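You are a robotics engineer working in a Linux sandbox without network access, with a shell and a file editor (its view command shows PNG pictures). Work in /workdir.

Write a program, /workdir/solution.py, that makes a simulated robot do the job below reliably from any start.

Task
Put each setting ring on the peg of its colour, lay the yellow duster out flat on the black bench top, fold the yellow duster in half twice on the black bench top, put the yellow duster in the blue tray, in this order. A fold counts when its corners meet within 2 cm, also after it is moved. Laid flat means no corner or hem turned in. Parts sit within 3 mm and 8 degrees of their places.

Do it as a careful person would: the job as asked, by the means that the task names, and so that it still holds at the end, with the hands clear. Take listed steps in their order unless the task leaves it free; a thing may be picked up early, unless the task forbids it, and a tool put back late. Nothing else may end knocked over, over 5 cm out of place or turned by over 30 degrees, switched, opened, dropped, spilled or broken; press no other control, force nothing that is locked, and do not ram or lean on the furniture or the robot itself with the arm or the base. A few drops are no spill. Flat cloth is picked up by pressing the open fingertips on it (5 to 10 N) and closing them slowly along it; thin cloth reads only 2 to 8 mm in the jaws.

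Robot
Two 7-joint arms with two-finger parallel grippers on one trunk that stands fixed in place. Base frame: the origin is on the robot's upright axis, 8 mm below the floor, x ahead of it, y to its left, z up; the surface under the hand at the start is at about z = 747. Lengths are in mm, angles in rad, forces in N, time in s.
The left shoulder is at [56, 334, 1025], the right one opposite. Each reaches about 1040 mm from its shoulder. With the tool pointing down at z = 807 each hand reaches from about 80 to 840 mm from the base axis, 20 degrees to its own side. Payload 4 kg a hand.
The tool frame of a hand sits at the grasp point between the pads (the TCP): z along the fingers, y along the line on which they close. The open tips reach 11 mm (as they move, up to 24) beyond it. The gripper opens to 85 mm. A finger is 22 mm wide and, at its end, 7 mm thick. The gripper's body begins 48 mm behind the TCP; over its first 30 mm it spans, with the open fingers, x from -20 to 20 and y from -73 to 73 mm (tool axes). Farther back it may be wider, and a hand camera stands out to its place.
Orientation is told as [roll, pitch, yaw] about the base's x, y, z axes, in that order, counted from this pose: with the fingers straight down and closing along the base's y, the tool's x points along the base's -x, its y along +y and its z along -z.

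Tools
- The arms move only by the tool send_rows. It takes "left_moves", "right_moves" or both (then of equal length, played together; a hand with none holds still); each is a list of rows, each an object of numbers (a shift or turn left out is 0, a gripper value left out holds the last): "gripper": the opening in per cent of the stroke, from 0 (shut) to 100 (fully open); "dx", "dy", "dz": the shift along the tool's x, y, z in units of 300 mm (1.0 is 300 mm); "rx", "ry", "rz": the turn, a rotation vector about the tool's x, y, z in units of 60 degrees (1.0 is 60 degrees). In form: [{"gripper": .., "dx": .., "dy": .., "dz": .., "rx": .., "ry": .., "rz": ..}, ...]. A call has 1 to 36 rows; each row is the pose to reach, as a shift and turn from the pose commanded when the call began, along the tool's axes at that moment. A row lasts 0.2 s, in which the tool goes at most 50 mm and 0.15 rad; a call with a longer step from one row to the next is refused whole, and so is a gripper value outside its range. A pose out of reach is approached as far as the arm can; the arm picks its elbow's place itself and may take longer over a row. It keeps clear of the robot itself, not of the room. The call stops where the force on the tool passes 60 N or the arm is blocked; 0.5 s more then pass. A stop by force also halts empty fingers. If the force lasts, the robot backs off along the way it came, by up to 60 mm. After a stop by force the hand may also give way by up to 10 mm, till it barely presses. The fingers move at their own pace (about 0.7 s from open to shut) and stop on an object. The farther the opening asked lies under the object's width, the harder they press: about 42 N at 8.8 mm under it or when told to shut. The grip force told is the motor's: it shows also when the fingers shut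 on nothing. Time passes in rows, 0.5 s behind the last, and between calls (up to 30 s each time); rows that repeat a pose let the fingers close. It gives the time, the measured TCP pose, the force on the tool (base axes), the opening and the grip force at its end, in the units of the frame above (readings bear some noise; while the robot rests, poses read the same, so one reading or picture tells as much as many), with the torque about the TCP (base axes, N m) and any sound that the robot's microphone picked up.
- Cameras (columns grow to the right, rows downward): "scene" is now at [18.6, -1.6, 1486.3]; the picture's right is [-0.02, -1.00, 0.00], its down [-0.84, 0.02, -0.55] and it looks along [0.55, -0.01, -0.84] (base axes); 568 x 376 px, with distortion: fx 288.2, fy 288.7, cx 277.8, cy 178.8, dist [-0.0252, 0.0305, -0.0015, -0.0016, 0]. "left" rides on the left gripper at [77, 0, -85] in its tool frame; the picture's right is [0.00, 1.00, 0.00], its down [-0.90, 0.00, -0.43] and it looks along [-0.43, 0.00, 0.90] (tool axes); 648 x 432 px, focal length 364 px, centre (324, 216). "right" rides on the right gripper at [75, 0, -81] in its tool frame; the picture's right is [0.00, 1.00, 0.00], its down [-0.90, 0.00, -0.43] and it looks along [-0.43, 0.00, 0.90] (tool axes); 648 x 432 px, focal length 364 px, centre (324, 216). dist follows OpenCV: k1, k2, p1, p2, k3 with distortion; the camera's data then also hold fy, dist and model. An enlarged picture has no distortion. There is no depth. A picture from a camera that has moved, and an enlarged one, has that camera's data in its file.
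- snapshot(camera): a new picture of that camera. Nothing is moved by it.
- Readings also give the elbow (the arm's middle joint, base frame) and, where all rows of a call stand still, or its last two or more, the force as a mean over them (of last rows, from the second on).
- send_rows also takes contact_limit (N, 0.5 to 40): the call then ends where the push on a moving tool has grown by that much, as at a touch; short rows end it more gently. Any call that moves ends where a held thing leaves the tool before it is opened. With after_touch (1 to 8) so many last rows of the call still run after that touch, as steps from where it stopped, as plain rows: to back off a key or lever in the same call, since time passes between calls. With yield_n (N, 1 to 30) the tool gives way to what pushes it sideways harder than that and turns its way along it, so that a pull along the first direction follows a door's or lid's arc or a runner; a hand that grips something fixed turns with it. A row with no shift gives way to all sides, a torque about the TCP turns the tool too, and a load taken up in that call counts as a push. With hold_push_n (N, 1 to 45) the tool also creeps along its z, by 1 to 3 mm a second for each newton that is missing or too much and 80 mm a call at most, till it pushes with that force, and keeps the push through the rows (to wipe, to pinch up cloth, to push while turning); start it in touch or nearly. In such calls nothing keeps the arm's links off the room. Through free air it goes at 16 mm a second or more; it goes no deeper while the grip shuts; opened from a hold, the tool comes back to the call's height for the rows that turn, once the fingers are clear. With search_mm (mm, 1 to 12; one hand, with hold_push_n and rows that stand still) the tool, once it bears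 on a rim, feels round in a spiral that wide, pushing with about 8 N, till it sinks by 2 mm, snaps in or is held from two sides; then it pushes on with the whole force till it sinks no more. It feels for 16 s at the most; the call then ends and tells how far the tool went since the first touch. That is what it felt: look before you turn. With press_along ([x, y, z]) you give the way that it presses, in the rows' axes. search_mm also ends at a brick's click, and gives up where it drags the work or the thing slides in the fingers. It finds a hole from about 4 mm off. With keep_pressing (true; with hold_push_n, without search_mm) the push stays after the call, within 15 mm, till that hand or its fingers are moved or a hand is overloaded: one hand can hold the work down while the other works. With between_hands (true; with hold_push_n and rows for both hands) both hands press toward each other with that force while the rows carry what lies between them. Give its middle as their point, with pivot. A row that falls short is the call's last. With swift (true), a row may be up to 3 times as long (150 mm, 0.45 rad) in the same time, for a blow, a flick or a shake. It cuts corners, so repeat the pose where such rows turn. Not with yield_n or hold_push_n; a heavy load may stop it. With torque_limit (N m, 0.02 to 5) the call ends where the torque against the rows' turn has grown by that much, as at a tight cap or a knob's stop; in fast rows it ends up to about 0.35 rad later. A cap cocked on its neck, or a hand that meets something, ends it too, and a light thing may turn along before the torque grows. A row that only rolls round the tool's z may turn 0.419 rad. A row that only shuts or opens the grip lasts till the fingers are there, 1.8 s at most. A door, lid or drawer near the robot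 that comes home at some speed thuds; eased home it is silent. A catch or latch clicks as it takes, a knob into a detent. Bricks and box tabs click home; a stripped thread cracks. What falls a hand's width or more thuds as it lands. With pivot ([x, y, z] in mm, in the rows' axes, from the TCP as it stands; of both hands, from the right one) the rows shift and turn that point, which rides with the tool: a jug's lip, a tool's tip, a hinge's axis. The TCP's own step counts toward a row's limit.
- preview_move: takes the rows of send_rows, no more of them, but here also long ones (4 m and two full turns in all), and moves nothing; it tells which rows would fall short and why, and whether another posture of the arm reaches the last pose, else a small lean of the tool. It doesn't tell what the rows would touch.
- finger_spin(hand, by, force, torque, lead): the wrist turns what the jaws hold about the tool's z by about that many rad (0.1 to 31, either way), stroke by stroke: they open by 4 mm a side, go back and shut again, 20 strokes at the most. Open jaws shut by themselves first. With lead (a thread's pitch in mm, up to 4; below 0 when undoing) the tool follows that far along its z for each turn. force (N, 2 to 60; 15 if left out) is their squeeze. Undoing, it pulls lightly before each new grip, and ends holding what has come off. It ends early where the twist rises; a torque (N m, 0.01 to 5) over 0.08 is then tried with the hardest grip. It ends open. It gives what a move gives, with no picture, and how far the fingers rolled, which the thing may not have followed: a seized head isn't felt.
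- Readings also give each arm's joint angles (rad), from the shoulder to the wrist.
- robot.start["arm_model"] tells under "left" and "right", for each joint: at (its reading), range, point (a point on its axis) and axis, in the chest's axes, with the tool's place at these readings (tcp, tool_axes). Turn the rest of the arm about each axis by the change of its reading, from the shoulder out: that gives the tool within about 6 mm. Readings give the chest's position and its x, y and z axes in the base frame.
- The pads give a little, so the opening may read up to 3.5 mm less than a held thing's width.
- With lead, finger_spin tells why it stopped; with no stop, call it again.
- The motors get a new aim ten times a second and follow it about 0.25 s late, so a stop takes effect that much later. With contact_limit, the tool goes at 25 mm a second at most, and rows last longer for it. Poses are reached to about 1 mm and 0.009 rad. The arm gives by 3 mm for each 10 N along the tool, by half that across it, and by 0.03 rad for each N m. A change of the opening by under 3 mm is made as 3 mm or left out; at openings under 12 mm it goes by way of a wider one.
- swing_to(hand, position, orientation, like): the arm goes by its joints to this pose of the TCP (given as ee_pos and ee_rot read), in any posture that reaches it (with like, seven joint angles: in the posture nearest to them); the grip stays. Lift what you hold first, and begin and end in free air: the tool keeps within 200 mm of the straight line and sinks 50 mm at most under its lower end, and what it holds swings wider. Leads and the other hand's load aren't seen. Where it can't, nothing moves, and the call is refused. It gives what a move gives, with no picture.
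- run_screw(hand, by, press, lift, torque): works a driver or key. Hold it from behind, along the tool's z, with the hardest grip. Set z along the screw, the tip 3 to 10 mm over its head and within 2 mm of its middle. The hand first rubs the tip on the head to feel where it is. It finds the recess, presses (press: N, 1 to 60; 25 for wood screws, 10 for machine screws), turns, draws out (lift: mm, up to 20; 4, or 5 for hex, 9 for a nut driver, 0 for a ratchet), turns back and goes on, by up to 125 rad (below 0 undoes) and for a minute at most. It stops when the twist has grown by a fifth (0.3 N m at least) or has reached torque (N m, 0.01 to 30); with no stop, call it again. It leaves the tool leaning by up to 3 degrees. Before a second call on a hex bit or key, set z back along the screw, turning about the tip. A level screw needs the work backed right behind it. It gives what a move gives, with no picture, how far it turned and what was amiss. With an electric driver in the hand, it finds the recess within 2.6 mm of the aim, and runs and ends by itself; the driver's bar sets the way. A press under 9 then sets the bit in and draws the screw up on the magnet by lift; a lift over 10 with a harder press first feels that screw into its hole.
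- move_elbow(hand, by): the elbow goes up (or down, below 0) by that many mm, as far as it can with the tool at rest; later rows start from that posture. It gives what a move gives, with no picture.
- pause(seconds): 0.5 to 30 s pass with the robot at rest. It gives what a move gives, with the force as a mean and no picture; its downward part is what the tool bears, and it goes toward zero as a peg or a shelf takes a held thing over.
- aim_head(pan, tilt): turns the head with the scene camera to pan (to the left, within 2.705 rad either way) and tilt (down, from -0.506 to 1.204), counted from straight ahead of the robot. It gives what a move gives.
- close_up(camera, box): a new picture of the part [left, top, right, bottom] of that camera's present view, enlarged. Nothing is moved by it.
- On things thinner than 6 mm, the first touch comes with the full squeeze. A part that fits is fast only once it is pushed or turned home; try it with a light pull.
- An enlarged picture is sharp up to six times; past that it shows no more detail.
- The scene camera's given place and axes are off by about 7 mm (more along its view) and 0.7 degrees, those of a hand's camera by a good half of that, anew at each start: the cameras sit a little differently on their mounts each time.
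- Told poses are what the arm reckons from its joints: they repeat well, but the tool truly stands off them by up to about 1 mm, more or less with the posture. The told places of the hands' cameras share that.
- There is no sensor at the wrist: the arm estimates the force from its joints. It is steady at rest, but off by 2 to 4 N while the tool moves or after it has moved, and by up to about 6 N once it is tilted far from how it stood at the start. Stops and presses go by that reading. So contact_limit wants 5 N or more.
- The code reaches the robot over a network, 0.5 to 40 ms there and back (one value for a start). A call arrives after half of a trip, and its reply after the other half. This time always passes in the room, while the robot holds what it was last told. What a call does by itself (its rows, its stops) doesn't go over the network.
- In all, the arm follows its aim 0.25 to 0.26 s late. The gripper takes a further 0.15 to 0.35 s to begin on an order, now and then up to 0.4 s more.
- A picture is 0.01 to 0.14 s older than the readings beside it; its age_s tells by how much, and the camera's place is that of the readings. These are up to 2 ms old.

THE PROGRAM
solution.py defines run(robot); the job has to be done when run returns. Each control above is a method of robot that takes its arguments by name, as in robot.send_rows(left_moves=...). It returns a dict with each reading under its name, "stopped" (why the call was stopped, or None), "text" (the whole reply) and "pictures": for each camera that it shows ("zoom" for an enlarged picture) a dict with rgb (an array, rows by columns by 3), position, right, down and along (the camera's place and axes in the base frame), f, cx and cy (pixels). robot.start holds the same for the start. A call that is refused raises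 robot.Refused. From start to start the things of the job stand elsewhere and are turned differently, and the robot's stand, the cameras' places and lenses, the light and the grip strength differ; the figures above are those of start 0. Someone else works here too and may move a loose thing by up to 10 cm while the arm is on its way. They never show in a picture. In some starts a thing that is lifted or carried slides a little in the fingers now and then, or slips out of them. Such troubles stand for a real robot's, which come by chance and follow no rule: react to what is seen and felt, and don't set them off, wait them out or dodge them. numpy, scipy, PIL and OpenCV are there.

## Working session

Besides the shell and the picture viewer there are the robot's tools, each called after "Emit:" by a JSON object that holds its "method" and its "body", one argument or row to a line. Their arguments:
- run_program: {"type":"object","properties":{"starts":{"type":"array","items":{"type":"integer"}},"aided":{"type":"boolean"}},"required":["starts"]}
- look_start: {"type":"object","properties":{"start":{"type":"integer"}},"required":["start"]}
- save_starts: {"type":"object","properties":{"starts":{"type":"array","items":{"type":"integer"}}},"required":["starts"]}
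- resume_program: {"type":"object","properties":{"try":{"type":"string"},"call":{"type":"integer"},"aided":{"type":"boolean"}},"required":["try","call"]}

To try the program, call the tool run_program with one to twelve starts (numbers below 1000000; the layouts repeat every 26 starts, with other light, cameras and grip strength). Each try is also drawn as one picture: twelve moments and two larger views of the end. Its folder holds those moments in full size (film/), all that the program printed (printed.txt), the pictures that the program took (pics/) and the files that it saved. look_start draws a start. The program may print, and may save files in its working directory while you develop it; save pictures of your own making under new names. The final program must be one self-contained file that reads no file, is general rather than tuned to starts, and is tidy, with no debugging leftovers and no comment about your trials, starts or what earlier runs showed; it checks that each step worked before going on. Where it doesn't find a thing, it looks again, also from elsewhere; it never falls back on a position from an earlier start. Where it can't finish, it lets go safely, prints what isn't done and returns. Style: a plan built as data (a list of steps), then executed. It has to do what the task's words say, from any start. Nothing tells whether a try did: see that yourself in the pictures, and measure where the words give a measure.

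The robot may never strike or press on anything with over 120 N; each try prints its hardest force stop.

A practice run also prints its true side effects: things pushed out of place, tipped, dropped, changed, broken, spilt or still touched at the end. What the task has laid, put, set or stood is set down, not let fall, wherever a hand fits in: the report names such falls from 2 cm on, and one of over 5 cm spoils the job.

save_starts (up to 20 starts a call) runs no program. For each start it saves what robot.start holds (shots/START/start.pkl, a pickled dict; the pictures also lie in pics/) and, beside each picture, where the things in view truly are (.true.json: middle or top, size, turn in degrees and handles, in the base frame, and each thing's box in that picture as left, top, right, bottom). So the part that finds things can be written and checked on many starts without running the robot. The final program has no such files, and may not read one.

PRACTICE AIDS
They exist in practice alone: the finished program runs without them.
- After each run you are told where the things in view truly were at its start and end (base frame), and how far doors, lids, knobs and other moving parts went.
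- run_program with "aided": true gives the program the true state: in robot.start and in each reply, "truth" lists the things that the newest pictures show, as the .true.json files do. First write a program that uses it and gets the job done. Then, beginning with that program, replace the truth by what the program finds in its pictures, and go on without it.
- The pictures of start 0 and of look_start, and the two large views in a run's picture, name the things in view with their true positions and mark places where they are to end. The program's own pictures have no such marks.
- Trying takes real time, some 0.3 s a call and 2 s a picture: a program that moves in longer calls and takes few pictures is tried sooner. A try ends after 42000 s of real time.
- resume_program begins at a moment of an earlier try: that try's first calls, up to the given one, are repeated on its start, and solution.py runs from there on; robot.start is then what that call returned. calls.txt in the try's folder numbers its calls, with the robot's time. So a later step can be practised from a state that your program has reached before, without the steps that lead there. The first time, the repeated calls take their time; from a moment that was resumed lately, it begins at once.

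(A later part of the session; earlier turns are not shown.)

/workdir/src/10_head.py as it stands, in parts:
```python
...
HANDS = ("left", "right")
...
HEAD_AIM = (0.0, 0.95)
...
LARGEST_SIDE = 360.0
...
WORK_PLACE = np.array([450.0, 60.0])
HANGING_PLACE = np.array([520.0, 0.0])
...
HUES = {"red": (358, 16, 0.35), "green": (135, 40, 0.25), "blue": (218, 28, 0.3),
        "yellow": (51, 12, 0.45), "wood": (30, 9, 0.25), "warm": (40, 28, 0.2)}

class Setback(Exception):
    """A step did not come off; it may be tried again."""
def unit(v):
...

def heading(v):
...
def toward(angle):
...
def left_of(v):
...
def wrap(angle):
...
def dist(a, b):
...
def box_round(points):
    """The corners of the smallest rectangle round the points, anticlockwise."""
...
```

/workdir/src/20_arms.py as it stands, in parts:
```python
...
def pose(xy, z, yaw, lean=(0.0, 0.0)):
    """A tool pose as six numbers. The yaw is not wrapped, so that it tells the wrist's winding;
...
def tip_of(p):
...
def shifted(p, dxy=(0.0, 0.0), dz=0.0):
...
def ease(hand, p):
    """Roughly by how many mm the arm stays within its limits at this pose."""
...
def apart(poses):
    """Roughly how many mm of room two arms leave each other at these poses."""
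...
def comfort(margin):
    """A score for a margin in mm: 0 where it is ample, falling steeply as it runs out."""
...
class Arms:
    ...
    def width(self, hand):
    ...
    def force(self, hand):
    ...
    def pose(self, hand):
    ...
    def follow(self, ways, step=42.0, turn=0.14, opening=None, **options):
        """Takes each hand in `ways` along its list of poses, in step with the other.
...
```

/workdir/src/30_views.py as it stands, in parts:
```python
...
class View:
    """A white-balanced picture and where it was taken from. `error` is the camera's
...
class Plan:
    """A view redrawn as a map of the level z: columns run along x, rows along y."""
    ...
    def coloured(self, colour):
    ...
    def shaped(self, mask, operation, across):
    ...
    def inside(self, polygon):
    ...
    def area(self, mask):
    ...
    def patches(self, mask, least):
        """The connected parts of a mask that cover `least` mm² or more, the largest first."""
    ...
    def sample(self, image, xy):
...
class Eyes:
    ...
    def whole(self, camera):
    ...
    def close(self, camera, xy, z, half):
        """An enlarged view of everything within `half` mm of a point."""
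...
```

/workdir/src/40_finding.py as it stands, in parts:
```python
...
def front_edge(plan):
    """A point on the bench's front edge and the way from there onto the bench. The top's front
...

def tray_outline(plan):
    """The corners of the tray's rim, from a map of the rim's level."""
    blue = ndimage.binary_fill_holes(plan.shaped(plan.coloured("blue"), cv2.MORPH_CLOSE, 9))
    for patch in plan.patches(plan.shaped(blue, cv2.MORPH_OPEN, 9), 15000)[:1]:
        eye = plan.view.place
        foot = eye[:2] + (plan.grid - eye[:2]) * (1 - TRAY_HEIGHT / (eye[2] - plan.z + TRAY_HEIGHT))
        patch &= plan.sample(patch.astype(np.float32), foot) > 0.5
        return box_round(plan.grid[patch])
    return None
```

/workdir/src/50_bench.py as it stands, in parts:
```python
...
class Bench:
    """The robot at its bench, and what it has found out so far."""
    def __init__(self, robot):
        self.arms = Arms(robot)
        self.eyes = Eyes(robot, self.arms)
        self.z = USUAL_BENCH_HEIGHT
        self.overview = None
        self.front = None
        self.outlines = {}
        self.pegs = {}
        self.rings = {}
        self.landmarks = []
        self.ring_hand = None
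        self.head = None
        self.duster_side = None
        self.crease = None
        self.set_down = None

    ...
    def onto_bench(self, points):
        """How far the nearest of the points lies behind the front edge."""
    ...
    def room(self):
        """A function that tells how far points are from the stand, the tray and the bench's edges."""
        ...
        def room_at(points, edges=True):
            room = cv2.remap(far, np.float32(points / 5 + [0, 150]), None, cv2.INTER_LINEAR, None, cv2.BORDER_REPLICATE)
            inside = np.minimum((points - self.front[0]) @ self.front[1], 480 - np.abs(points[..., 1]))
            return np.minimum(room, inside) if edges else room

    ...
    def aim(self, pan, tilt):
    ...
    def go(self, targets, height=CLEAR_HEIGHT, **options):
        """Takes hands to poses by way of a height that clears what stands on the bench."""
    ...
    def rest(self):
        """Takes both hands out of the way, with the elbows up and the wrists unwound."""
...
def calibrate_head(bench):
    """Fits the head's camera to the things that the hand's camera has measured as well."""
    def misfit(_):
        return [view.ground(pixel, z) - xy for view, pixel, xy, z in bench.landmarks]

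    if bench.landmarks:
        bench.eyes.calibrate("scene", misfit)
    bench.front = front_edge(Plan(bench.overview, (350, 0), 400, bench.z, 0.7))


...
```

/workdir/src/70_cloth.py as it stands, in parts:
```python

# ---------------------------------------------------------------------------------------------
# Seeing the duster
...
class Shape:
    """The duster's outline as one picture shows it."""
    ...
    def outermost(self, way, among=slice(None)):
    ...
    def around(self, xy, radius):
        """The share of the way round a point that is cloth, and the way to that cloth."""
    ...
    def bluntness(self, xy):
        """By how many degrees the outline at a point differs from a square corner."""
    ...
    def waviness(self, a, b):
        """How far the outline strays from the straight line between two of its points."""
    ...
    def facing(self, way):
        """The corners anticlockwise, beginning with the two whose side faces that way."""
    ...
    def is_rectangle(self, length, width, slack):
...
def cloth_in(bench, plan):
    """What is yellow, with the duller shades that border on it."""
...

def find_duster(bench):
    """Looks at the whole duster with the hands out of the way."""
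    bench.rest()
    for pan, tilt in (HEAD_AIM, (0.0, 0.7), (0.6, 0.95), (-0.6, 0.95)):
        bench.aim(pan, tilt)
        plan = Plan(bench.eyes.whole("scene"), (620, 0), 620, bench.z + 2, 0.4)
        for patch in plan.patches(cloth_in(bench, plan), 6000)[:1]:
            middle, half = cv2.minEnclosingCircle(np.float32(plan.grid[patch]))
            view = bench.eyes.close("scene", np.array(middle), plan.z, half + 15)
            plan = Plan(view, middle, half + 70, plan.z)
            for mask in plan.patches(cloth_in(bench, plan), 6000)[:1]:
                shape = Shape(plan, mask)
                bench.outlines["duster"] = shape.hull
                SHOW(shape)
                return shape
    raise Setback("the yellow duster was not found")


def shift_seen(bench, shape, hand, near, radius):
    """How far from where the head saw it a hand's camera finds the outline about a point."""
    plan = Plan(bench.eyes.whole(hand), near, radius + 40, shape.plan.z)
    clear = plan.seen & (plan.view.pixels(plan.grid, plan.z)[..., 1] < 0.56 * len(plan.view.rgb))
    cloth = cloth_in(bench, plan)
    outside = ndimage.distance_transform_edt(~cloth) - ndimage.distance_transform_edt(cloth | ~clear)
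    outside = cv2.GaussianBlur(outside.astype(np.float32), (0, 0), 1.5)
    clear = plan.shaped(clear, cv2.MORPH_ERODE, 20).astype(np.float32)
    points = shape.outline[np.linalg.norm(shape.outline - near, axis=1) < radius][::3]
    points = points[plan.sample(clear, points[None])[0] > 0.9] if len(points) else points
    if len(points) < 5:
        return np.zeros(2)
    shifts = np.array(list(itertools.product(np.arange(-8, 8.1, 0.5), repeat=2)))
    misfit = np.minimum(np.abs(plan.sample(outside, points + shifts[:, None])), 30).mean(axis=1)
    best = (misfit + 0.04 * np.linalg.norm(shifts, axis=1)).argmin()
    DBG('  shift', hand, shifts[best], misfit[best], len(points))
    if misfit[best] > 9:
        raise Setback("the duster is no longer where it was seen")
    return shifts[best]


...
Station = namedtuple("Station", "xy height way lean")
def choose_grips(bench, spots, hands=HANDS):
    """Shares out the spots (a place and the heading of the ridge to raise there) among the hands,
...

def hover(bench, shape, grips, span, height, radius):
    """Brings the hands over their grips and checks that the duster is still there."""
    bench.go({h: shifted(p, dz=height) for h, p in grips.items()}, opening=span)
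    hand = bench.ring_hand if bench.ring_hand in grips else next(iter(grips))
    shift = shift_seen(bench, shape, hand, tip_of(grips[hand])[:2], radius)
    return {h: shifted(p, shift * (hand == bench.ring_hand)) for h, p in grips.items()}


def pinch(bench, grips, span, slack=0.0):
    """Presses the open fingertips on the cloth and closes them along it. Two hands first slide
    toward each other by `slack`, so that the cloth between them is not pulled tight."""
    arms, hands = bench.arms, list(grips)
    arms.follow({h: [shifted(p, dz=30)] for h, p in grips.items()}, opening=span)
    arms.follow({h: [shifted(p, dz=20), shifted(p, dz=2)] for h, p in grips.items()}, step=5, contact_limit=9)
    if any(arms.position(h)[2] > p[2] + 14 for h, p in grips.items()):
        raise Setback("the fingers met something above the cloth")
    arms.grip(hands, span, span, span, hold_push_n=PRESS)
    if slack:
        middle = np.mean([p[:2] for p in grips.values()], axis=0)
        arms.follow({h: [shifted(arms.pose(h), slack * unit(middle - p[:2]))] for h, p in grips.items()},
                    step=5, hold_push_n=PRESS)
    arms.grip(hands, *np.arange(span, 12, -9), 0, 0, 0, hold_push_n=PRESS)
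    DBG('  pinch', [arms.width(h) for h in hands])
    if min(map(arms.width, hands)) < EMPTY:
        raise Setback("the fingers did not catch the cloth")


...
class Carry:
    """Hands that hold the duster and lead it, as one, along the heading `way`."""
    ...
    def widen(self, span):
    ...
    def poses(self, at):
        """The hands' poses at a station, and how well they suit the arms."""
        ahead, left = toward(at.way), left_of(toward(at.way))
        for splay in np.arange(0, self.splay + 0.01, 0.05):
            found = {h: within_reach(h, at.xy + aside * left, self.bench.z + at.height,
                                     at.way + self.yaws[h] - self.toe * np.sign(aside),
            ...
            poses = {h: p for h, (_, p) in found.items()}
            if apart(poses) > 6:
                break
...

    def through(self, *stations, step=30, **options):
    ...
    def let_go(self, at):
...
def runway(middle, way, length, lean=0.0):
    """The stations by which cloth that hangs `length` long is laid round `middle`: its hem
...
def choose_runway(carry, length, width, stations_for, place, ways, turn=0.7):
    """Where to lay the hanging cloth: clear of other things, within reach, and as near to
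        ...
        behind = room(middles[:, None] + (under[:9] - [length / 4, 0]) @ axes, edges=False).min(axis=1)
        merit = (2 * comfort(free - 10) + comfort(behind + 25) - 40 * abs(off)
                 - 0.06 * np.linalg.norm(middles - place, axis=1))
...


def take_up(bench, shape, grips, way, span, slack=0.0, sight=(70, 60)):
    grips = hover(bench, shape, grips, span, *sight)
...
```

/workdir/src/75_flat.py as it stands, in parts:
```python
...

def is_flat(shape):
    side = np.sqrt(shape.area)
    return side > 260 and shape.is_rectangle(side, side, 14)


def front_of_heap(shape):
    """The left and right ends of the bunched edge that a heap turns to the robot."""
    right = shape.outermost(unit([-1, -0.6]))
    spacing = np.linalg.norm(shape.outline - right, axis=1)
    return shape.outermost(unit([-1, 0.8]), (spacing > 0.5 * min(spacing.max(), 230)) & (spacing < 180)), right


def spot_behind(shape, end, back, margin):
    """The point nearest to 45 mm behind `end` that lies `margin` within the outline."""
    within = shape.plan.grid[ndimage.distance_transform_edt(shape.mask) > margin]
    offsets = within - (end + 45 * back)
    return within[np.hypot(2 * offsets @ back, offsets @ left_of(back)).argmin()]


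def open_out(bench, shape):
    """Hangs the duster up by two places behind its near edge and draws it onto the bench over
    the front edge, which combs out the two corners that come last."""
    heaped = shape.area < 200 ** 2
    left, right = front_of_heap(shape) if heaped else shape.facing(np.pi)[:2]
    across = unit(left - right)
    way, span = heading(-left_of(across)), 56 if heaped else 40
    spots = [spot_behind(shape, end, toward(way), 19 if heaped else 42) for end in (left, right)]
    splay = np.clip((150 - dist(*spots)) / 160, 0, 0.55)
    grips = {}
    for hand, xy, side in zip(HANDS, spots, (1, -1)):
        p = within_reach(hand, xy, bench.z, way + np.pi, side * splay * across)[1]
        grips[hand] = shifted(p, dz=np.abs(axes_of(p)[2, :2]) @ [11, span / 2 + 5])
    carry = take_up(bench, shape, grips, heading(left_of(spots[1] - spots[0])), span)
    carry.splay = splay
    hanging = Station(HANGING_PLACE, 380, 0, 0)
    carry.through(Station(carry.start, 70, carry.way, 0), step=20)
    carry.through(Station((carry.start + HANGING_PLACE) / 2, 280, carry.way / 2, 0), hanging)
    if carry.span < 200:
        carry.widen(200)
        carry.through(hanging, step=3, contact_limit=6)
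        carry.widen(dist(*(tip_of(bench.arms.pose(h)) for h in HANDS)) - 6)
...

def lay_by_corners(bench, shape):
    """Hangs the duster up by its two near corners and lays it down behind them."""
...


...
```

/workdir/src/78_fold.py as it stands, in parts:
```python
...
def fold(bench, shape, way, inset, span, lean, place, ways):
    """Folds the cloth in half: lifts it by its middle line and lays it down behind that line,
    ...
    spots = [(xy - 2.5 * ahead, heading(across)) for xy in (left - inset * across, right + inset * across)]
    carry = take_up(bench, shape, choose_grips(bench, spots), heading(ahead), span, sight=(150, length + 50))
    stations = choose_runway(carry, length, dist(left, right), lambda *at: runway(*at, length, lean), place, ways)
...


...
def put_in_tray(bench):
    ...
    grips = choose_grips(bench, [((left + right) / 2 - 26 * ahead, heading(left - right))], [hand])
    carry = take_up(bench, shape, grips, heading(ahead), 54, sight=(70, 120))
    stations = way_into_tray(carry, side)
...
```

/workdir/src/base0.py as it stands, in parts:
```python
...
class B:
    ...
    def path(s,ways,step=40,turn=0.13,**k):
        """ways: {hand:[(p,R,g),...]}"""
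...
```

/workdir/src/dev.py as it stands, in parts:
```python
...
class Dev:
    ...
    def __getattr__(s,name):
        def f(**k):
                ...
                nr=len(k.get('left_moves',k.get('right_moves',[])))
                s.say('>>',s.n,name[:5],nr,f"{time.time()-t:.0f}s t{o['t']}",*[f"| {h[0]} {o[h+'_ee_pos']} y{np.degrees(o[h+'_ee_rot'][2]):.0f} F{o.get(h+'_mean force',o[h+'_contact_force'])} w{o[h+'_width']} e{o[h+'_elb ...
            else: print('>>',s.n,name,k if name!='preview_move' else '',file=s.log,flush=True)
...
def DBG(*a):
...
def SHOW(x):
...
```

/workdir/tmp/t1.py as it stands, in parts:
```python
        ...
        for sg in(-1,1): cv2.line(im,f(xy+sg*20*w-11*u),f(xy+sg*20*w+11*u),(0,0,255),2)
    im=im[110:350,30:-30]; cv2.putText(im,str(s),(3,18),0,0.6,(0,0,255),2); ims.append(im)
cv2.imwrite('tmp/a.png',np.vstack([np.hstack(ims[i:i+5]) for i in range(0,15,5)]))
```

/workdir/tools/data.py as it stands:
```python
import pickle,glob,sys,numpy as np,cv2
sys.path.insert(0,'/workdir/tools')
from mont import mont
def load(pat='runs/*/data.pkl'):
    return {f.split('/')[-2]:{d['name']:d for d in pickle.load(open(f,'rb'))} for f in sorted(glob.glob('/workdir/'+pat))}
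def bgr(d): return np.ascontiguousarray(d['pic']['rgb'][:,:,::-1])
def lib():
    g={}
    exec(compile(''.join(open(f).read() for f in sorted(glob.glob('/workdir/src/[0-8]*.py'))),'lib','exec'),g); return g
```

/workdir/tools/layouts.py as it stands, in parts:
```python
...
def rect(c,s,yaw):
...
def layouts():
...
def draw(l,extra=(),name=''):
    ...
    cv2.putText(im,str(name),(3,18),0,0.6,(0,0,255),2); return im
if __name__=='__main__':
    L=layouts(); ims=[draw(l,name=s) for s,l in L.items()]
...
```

View /workdir/tmp/a.png

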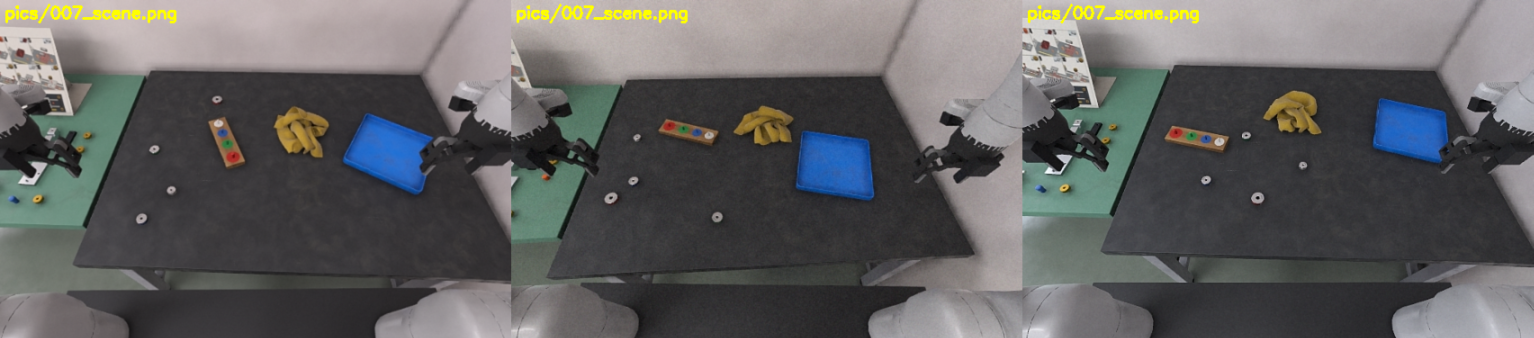

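```bash
cd /workdir && python3 - <<'E'
def sub(p,a,b,cnt=1):
    s=open(p).read(); assert a in s,(p,a); open(p,'w').write(s.replace(a,b))
def cut(p,a,b,new):
    s=open(p).read(); i=s.index(a); j=s.index(b,i) if b else len(s); open(p,'w').write(s[:i]+new+s[j:])
open('tools/ed.py','w').write('''def sub(p,a,b):
    p='/workdir/src/'+p; s=open(p).read(); assert a in s,(p,a); open(p,'w').write(s.replace(a,b))
def cut(p,a,b,new):
    p='/workdir/src/'+p; s=open(p).read(); i=s.index(a); j=s.index(b,i) if b else len(s); open(p,'w').write(s[:i]+new+s[j:])
''')
E
PYTHONPATH=tools python3 - <<'E'
from ed import *
sub('10_head.py','"yellow": (51, 12, 0.45)','"yellow": (51, 13, 0.45)')
sub('40_finding.py','def tray_outline','''def side_edge(plan, front, side):
    """A point on the bench's left (1) or right (-1) edge, beyond which all is brighter, and the
    way from there onto the bench."""
    point, inward = front
    outward, reach = side * left_of(inward), np.arange(250.0, 800.0, 4.0)
    lines = point + reach[:, None, None] * outward + np.arange(30.0, 750.0, 10.0)[:, None] * inward
    shade = np.percentile(plan.sample(plan.rgb[..., 1], lines), 45, axis=1)
    beyond = np.r_[shade[:-1] > 1.6 * np.median(shade[:40]), True]
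    return point + (reach[beyond.argmax()] - 25) * outward, -outward


def tray_outline''')
sub('50_bench.py','''        self.front = None
''','''        self.front = None
        self.edges = []
''')
sub('50_bench.py','''            inside = np.minimum((points - self.front[0]) @ self.front[1], 480 - np.abs(points[..., 1]))
''','''            inside = np.min([(points - point) @ inward for point, inward in self.edges], axis=0)
''')
sub('50_bench.py','''    bench.front = front_edge(Plan(bench.overview, (350, 0), 400, bench.z, 0.7))
''','''    plan = Plan(bench.overview, (500, 0), 850, bench.z, 0.6)
    bench.front = front_edge(plan)
    bench.edges = [bench.front, side_edge(plan, bench.front, 1), side_edge(plan, bench.front, -1)]
''')
cut('70_cloth.py','def hover(','def pinch(','''def check_unmoved(bench, shape):
    """Makes sure that no cloth shows outside the outline by which the hands were placed."""
    half = np.ptp(shape.outline, axis=0).max() / 2 + 100
    plan = Plan(bench.eyes.close("scene", shape.middle, bench.z, half), shape.middle, half, shape.plan.z, 0.7)
    strayed = plan.coloured("yellow") & ~plan.shaped(plan.inside(shape.outline), cv2.MORPH_DILATE, 20)
    strayed &= ~plan.shaped(plan.inside(bench.outlines["stand"]), cv2.MORPH_DILATE, 60)
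    DBG('  strayed', plan.area(strayed))
    if plan.patches(strayed, 400):
        raise Setback("the duster is no longer where it was seen")


''')
sub('70_cloth.py','def pinch(bench, grips, span, slack=0.0):','def pinch(bench, shape, grips, span, slack=0.0):')
sub('70_cloth.py','''    arms.follow({h: [shifted(p, dz=30)] for h, p in grips.items()}, opening=span)
    arms.follow({h: [shifted(p, dz=20), shifted(p, dz=2)] for h, p in grips.items()}, step=5, contact_limit=9)
''','''    bench.go({h: shifted(p, dz=45) for h, p in grips.items()}, opening=span)
    arms.follow({h: [shifted(p, dz=30), shifted(p, dz=2)] for h, p in grips.items()}, step=5, contact_limit=9)
    check_unmoved(bench, shape)
''')
cut('70_cloth.py','def shift_seen(','# ------','')
cut('70_cloth.py','def take_up(',None,'''def take_up(bench, shape, grips, way, span, slack=0.0):
    DBG('  grips', *[(h, tip_of(p)[:2], np.degrees(p[3:])) for h, p in grips.items()], apart(grips))
    pinch(bench, shape, grips, span, slack)
    return Carry(bench, {h: bench.arms.pose(h) for h in grips}, way)
''')
sub('78_fold.py',', sight=(150, length + 50))',')')
sub('78_fold.py',', sight=(70, 120))',')')
cut('75_flat.py','def is_flat','def lay_by_corners','''def is_flat(shape):
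    side = np.sqrt(cv2.contourArea(np.float32(shape.corners)))
    return side > 260 and shape.is_rectangle(side, side, 15)


def front_of_heap(shape):
    """The left and right ends of the pleated edge that a heap turns to the robot."""
    grid, right = shape.plan.grid, shape.outermost(unit([-1, -0.6]))
    spacing = np.linalg.norm(shape.outline - right, axis=1)
    left = shape.outermost(unit([-1, 0.25]), (spacing > min(80, 0.8 * spacing.max())) & (spacing < 180))
    out, across = left_of(unit(left - right)), unit(left - right)
    parts = shape.plan.patches(shape.mask & ((grid - right) @ out > -45), 0)
    edge = grid[np.any([part for part in parts if ((grid[part] - left) @ across).min() < 5], axis=0)]
    return edge[(edge @ (1.4 * out + across)).argmax()], right


def spots_behind(shape, first, second, back, inset):
    """Where a line that runs `back` mm behind two points of the outline enters and leaves the
    cloth, each moved in by `inset`."""
    along = unit(second - first)
    reach = np.arange(-30, dist(first, second) + 30)
    line = first + back * left_of(along) + reach[:, None] * along
    on_cloth = line[shape.plan.sample(np.float32(shape.mask), line[None])[0] > 0.5]
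    return [(on_cloth[0] + inset * along, heading(along)), (on_cloth[-1] - inset * along, heading(along))]


def open_out(bench, shape, facing):
    """Hangs the duster up by two places behind one of its sides and draws it onto the bench over
    the front edge, which combs out the two corners that come last."""
    ends = front_of_heap(shape) if facing is None else shape.facing(facing)[:2]
    grips = choose_grips(bench, spots_behind(shape, *ends, 44, 14))
    way = heading(left_of(tip_of(grips["right"]) - tip_of(grips["left"])))
    carry = take_up(bench, shape, grips, way, 40)
    carry.splay = 0.7
    hanging = Station(HANGING_PLACE, 380, 0, 0)
    carry.through(Station(carry.start, 70, way, 0), step=20)
    carry.through(Station((carry.start + HANGING_PLACE) / 2, 280, way / 2, 0), hanging)
    if carry.span < 290:
        carry.widen(290)
        carry.through(hanging, step=3, contact_limit=6)
        carry.widen(dist(*(tip_of(bench.arms.pose(h)) for h in HANDS)) - 10)
        DBG('  span', carry.span)
    SHOW(bench.eyes.close("scene", HANGING_PLACE, bench.z + 280, 250))

    def over_the_edge(middle, way):
        end = middle + (LARGEST_SIDE / 2 - 50) * toward(way)
        start = end - (bench.onto_bench(end) + 30) / (bench.front[1] @ toward(way)) * toward(way)
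        return [Station(start, 380, way, 0), Station(start, 220, way, 0),
                Station(end - 40 * toward(way), 45, way, 0), Station(end, 20, way, 0)]

    stations = choose_runway(carry, LARGEST_SIDE - 40, LARGEST_SIDE - 30, over_the_edge, WORK_PLACE,
                             [heading(bench.front[1])], 0.4)
    for carry.toe in (0.0, -0.5, 0.4):
        carry.through(hanging, *stations)
        if shows_hem(look_at_duster(bench, stations[-1].xy - 130 * toward(stations[-1].way), 250), np.pi):
            break
    carry.let_go(stations[-1])
    return stations[-1].way + np.pi


def shows_hem(shape, facing):
    """Whether the side that faces that way runs between two free corners."""
    a, b = shape.facing(facing)[:2]
    DBG('  hem', dist(a, b), shape.bluntness(a), shape.bluntness(b), shape.waviness(a, b))
    return dist(a, b) > 260 and max(shape.bluntness(a), shape.bluntness(b)) < 22


''')
cut('75_flat.py','def lay_by_corners',None,'''def lay_by_corners(bench, shape, facing):
    """Hangs the duster up by the two corners of one side and lays it down behind them."""
    a, b = shape.facing(facing)[:2]
    side, way = dist(a, b), facing + wrap(heading(left_of(a - b)) - facing)
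    inward = [shape.around(corner, 25)[1] for corner in (a, b)]
    spots = [(corner + 15 * way, heading(way) + np.pi / 2) for corner, way in zip((a, b), inward)]
    carry = take_up(bench, shape, choose_grips(bench, spots), way, 34, slack=6)
    stations = choose_runway(carry, side, side, lambda *at: runway(*at, side), WORK_PLACE, [way], 1.6)
    carry.through(Station(carry.start, 50, way, 0), step=17)
    carry.widen(carry.span - 4)
    carry.through(Station((2 * carry.start + stations[0].xy) / 3, side, way, 0), *stations)
    DBG('  widths', [bench.arms.width(h) for h in HANDS], [bench.arms.force(h)[1] for h in HANDS])
    carry.let_go(stations[-1])
    return stations[-1].way + np.pi


def lay_flat(bench):
    trailing = None
    for _ in range(6):
        shape = find_duster(bench)
        if is_flat(shape):
            bench.duster_side = np.sqrt(cv2.contourArea(np.float32(shape.corners)))
            return
        spread = lay_by_corners if trailing is not None and shows_hem(shape, trailing) else open_out
        trailing = spread(bench, shape, trailing)
    raise Setback("the duster does not lie flat yet")
''')
cut('70_cloth.py','def find_duster','# -----','''def look_at_duster(bench, middle, half):
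    view = bench.eyes.close("scene", middle, bench.z, half + 15)
    plan = Plan(view, middle, half + 70, bench.z + 2)
    for mask in plan.patches(cloth_in(bench, plan), 6000)[:1]:
        shape = Shape(plan, mask)
        bench.outlines["duster"] = shape.hull
        SHOW(shape)
        return shape
    raise Setback("the yellow duster is out of sight")


def find_duster(bench):
    """Looks at the whole duster with the hands out of the way."""
    bench.rest()
    for pan, tilt in (HEAD_AIM, (0.0, 0.7), (0.6, 0.95), (-0.6, 0.95)):
        bench.aim(pan, tilt)
        plan = Plan(bench.eyes.whole("scene"), (620, 0), 620, bench.z + 2, 0.4)
        for patch in plan.patches(cloth_in(bench, plan), 6000)[:1]:
            middle, half = cv2.minEnclosingCircle(np.float32(plan.grid[patch]))
            return look_at_duster(bench, np.array(middle), half)
    raise Setback("the yellow duster was not found")


''')
E
cat > tmp/heapspots.py <<'E'
def heap_spots(sh): return spots_behind(sh,*front_of_heap(sh),44,14)
E
python3 tmp/t1.py
cat > tmp/t3.py <<'E'
import sys,time; sys.path.insert(0,'tools')
from data import *
from layouts import *
g=lib(); g['DBG']=lambda *a:LOG.append(a); globals().update({k:v for k,v in g.items() if not k.startswith('__')}); L=layouts(); LOG=[]
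for s in range(16):
    l=L[s]; fs=sorted(glob.glob(f'runs/03[6-9]_start{s}/pics/007_scene.png'))
    if not fs: continue
    pic=json.load(open(fs[-1][:-3]+'json')); pic['rgb']=cv2.imread(fs[-1])[:,:,::-1]
    p=Plan(View(pic,np.eye(3),np.zeros(6)),(500,0),850,l['z'],0.6); f=front_edge(p)
    print(s,[round(float(((l['bench']-pt)@n).min())) for pt,n in (f,side_edge(p,f,1),side_edge(p,f,-1))],end='; ')
E
python3 tmp/t3.py
```

```text
0 [-1, -4, -54]; 1 [8, -9, 0]; 2 [13, 18, -15]; 4 [-12, 20, -19]; 5 [3, -25, 10]; 7 [-4, 2, -8]; 
```

View /workdir/tmp/a.png

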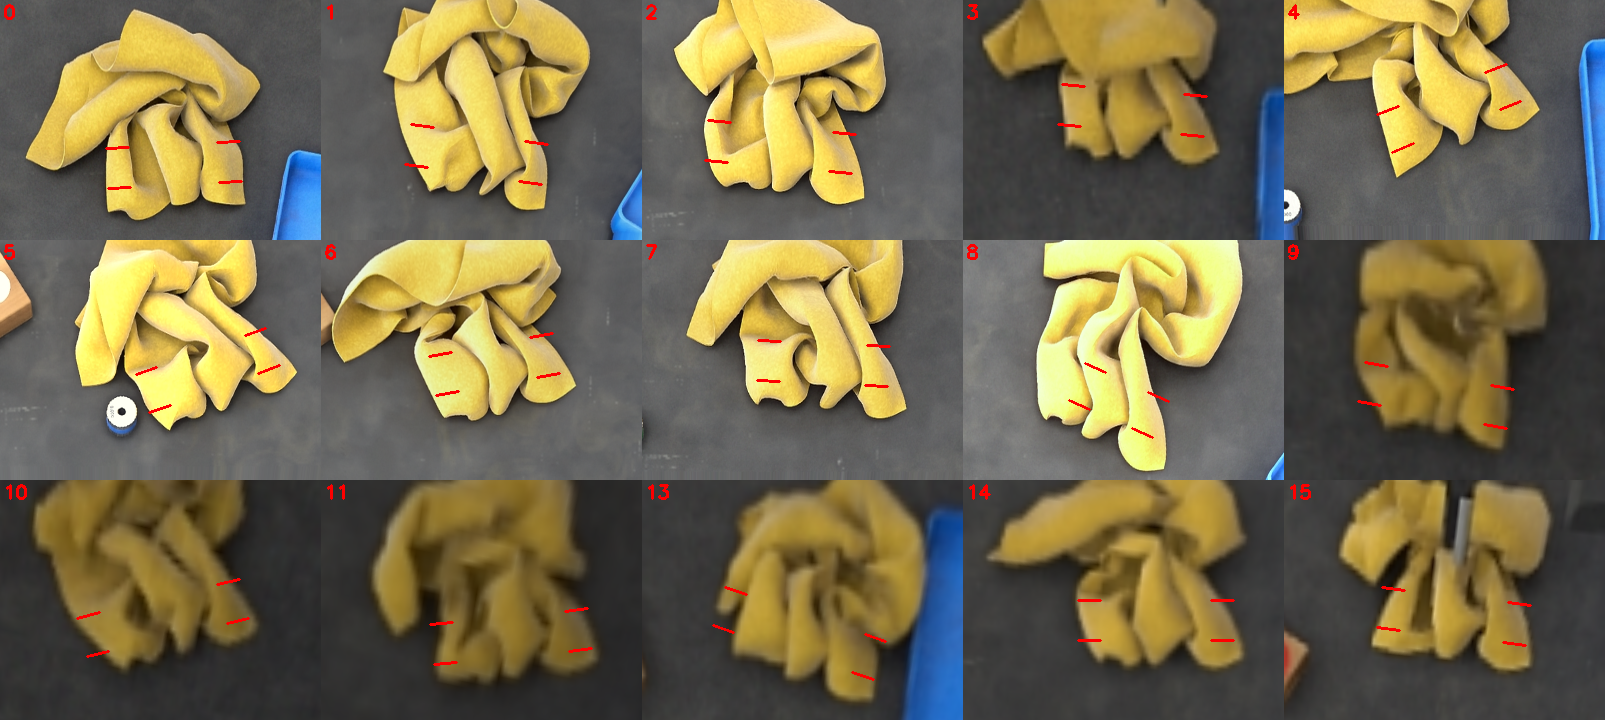

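```bash
cd /workdir && PYTHONPATH=tools python3 - <<'E'
from ed import *
sub('75_flat.py','(1.4 * out + across)','(out + across)')
sub('75_flat.py','np.arange(-30, dist(first, second) + 30)','np.arange(-12, dist(first, second) + 12)')
sub('75_flat.py','@ out > -45), 0)','@ out > -40), 0)')
sub('70_cloth.py','''            if apart(poses) > 6:''','''            if not self.splay or apart(poses) > 6:''')
sub('70_cloth.py','(2 * comfort(free - 10) + comfort(behind + 25)','(comfort(free - 5) + 10 * np.minimum(free - 5, 0) + comfort(behind + 35)')
E
cat > tmp/t3.py <<'E'
import sys,time; sys.path.insert(0,'tools')
from data import *
from layouts import *
from multiprocessing import Pool
g=lib(); g['DBG']=lambda *a:LOG.append(a); g['SHOW']=lambda *a:0; globals().update({k:v for k,v in g.items() if not k.startswith('__')}); L=layouts(); LOG=[]
class Done(Exception): pass
def fake(l):
    b=Bench.__new__(Bench); b.z=l['z']; b.arms=None; b.outlines={'stand':l['stand'],'tray':box_round(l['tray'])}
    c=box_round(l['bench']); E=[(p,left_of(unit(q-p))) for p,q in zip(c,np.roll(c,-1,0))]
    b.front=max(E,key=lambda e:e[1][0]); b.edges=[b.front,min(E,key=lambda e:e[1][1]),max(E,key=lambda e:e[1][1])]; return b
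def shape(c):
    s=Shape.__new__(Shape); s.corners=s.box=s.hull=s.outline=box_round(c); s.middle=s.box.mean(0); return s
class C2(Carry):
    def through(s,*st,**k): s.worst=min([getattr(s,'worst',0)]+[s.poses(a)[1] for a in st])
    def let_go(s,at): raise Done(at,s.worst,s.grip)
def tu(bench,sh,grips,way,*a,**k):
    c=C2(bench,grips,way); c.grip=(round(min(ease(h,p) for h,p in grips.items())),round(min(apart(grips),99)),round(max(np.hypot(*p[4:]) for p in grips.values()),1)); return c
g['take_up']=tu
class FA:
    def width(s,h): return 3
    def force(s,h): return np.zeros(3)
def one(s):
    l=L[s]; b=fake(l); b.arms=FA(); ex=[]; txt=f'{s:2d}'; t=time.time()
    def do(f,ln,wd,col,lead=22):
        nonlocal txt
        try: f()
        except Done as d: at,w,gr=d.args
        R=rect(at.xy-(ln/2-lead)*toward(at.way),(ln,wd),np.degrees(at.way)); ex.append((R,col)); ex.append(([R.mean(0),at.xy],col))
        pts=np.concatenate([np.linspace(p,q,30) for p,q in zip(R,np.roll(R,1,0))])
        txt+=f' | g{gr} way{np.degrees(at.way):.0f} room{b.room()(pts[None]).min():.0f} arm{w:.0f}'; b.crease=at.way; return R
    R=rect((430,0),(350,350),0)
    R=do(lambda:lay_by_corners(b,shape(R),np.pi),350,350,(255,255,255))
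    b.duster_side=350
    R=do(lambda:fold(b,shape(R),-np.pi/2,50,40,0.17,WORK_PLACE,[-np.pi/2]),175,350,(0,0,255))
    R=do(lambda:fold(b,shape(R),b.crease+np.pi/2,350/4-59,63,0.5,WORK_PLACE,[0]),175,175,(255,0,255))
    g['find_duster']=lambda b:shape(R)
    R=do(lambda:put_in_tray(b),175,175,(0,255,0),37)
    return txt+f' {time.time()-t:.0f}s',draw(l,ex,s)
if __name__=='__main__':
    out=Pool(4).map(one,range(16)); print('\n'.join(o[0].replace('np.float64','') for o in out)); ims=[o[1] for o in out]
    cv2.imwrite('/workdir/tmp/b.png',np.vstack([np.hstack(ims[i:i+4]) for i in range(0,16,4)]))
E
python3 tmp/t3.py; python3 tmp/t1.py; python3 -c "
import cv2; a=cv2.imread('/workdir/tmp/a.png'); cv2.imwrite('/workdir/tmp/a.png',cv2.resize(a,None,fx=.65,fy=.65,interpolation=cv2.INTER_AREA))"
```

```text
multiprocessing.pool.RemoteTraceback: 
"""
Traceback (most recent call last):
  File "/workdir/tmp/t3.py", line 32, in one
    R=do(lambda:lay_by_corners(b,shape(R),np.pi),350,350,(255,255,255))
  File "/workdir/tmp/t3.py", line 26, in do
    try: f()
         ~^^
  File "/workdir/tmp/t3.py", line 32, in <lambda>
    R=do(lambda:lay_by_corners(b,shape(R),np.pi),350,350,(255,255,255))
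                ~~~~~~~~~~~~~~^^^^^^^^^^^^^^^^^^
  File "lib", line 1280, in lay_by_corners
  File "lib", line 989, in around
AttributeError: 'Shape' object has no attribute 'plan'
"""

The above exception was the direct cause of the following exception:

Traceback (most recent call last):
  File "/workdir/tmp/t3.py", line 40, in <module>
    out=Pool(4).map(one,range(16)); print('\n'.join(o[0].replace('np.float64','') for o in out)); ims=[o[1] for o in out]
AttributeError: 'Shape' object has no attribute 'plan'
```

View /workdir/tmp/b.png

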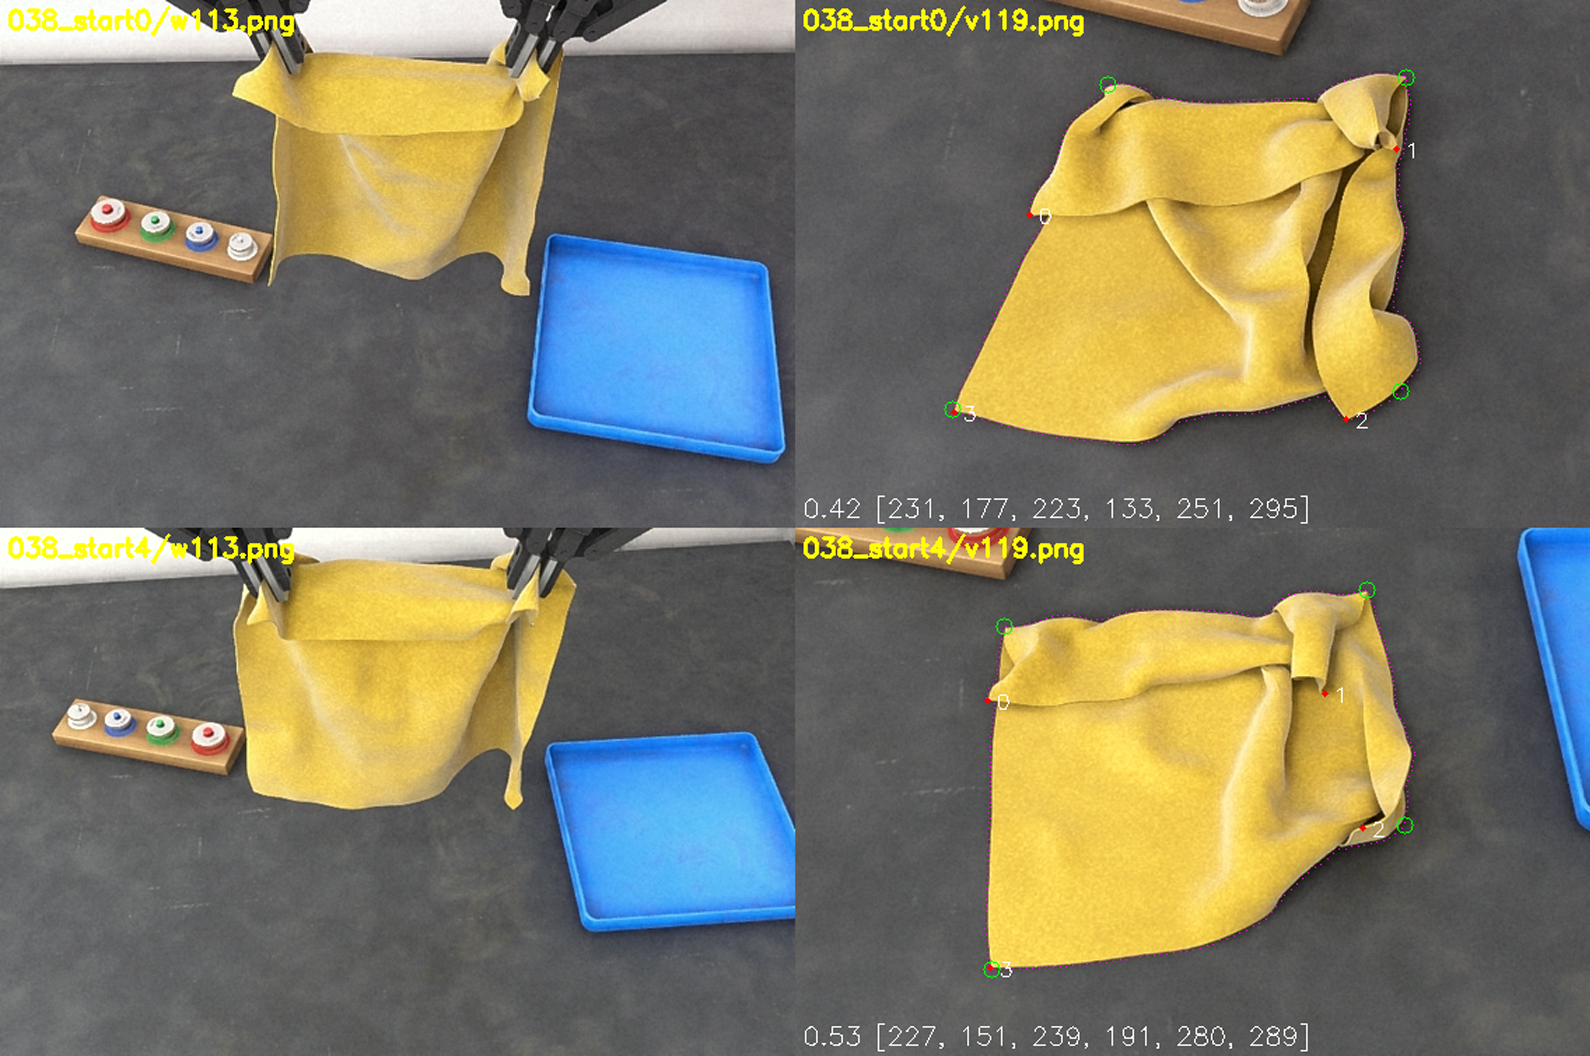

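View /workdir/tmp/a.png

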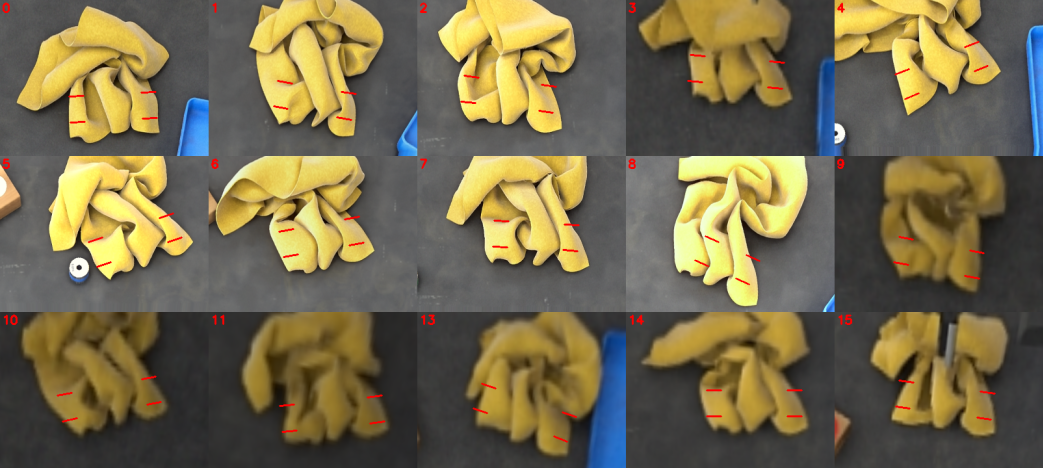

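```bash
cd /workdir && PYTHONPATH=tools python3 - <<'E'
from ed import *
sub('75_flat.py','''    parts = shape.plan.patches(shape.mask & (''','''    whole = shape.plan.shaped(shape.mask, cv2.MORPH_CLOSE, 10)
    parts = shape.plan.patches(whole & (''')
E
sed -i 's/s.middle=s.box.mean(0); return s/s.middle=s.box.mean(0); s.around=lambda xy,r:(0.25,unit(s.middle-xy)); return s/' tmp/t3.py
sed -i "s/^    im=im\[110/    print(s,round(dist(*[x[0] for x in heap_spots(sh)])),end='; ')\n    im=im[110/" tmp/t1.py; python3 tmp/t1.py; echo; python3 tmp/t3.py
```

```text
0 111; 1 99; 2 120; 3 123; 4 115; 5 115; 6 103; 7 108; 8 69; 9 111; 10 132; 11 136; 13 131; 14 124; 15 126; 
 0 | g(40, 99, (0.0)) way174 room14 arm-42 | g(89, 77, (0.0)) way-90 room58 arm-6 | g(114, 10, (0.0)) way-0 room72 arm0 | g(171, 99, (0.0)) way-99 room-43 arm0 3s
 1 | g(38, 99, (0.0)) way220 room6 arm-36 | g(89, 99, (0.0)) way-90 room38 arm-12 | g(91, 10, (0.0)) way-0 room42 arm0 | g(163, 99, (0.0)) way-122 room-43 arm0 2s
 2 | g(39, 99, (0.0)) way180 room18 arm-46 | g(78, 59, (0.0)) way-90 room36 arm-6 | g(114, 10, (0.0)) way-0 room79 arm0 | g(171, 99, (0.0)) way-85 room-45 arm0 2s
 3 | g(37, 99, (0.0)) way180 room21 arm-42 | g(139, 60, (0.0)) way-84 room45 arm-3 | g(116, 10, (0.0)) way-0 room110 arm-0 | g(162, 99, (0.0)) way-91 room-46 arm0 3s
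 4 | g(38, 99, (0.0)) way186 room31 arm-48 | g(151, 69, (0.0)) way-79 room36 arm0 | g(104, 10, (0.0)) way-0 room60 arm0 | g(172, 99, (0.0)) way-86 room-43 arm0 1s
 5 | g(40, 99, (0.0)) way180 room32 arm-47 | g(72, 60, (0.0)) way-79 room40 arm0 | g(98, 10, (0.0)) way-0 room82 arm0 | g(162, 99, (0.0)) way-33 room-43 arm0 4s
 6 | g(37, 99, (0.0)) way180 room20 arm-39 | g(150, 64, (0.0)) way-90 room38 arm0 | g(105, 10, (0.0)) way-0 room108 arm0 | g(172, 99, (0.0)) way-94 room-45 arm0 3s
 7 | g(40, 99, (0.0)) way180 room37 arm-47 | g(81, 59, (0.0)) way-84 room46 arm-6 | g(98, 10, (0.0)) way-0 room78 arm0 | g(172, 99, (0.0)) way-107 room-43 arm0 6s
 8 | g(37, 99, (0.0)) way174 room-5 arm-37 | g(208, 67, (0.0)) way-96 room35 arm0 | g(113, 10, (0.0)) way-0 room43 arm0 | g(163, 99, (0.0)) way-37 room-43 arm0 1s
 9 | g(38, 99, (0.0)) way180 room35 arm-36 | g(149, 67, (0.0)) way-90 room37 arm0 | g(106, 10, (0.0)) way-0 room112 arm0 | g(173, 99, (0.0)) way-57 room-43 arm0 2s
10 | g(38, 99, (0.0)) way180 room44 arm-43 | g(137, 60, (0.0)) way-90 room45 arm-6 | g(108, 10, (0.0)) way-0 room78 arm0 | g(162, 99, (0.0)) way-96 room-44 arm0 4s
11 | g(38, 99, (0.0)) way174 room31 arm-42 | g(136, 73, (0.0)) way-90 room42 arm-6 | g(118, 10, (0.0)) way-0 room64 arm0 | g(163, 99, (0.0)) way-100 room-44 arm0 2s
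12 | g(41, 99, (0.0)) way180 room36 arm-42 | g(143, 63, (0.0)) way-84 room36 arm0 | g(104, 10, (0.0)) way-0 room97 arm0 | g(172, 99, (0.0)) way-85 room-45 arm0 4s
13 | g(37, 99, (0.0)) way174 room14 arm-64 | g(0, 99, (0.6)) way-90 room33 arm-165 | g(107, 10, (0.0)) way-0 room79 arm0 | g(172, 99, (0.0)) way-96 room-44 arm0 2s
14 | g(39, 99, (0.0)) way180 room47 arm-46 | g(78, 59, (0.0)) way-90 room36 arm-6 | g(105, 10, (0.0)) way-0 room108 arm0 | g(171, 99, (0.0)) way-81 room-43 arm-3 3s
15 | g(39, 99, (0.0)) way220 room-12 arm-199 | g(44, 99, (0.0)) way-84 room33 arm-18 | g(91, 10, (0.0)) way-0 room44 arm0 | g(178, 99, (0.0)) way-88 room-45 arm0 2s
```

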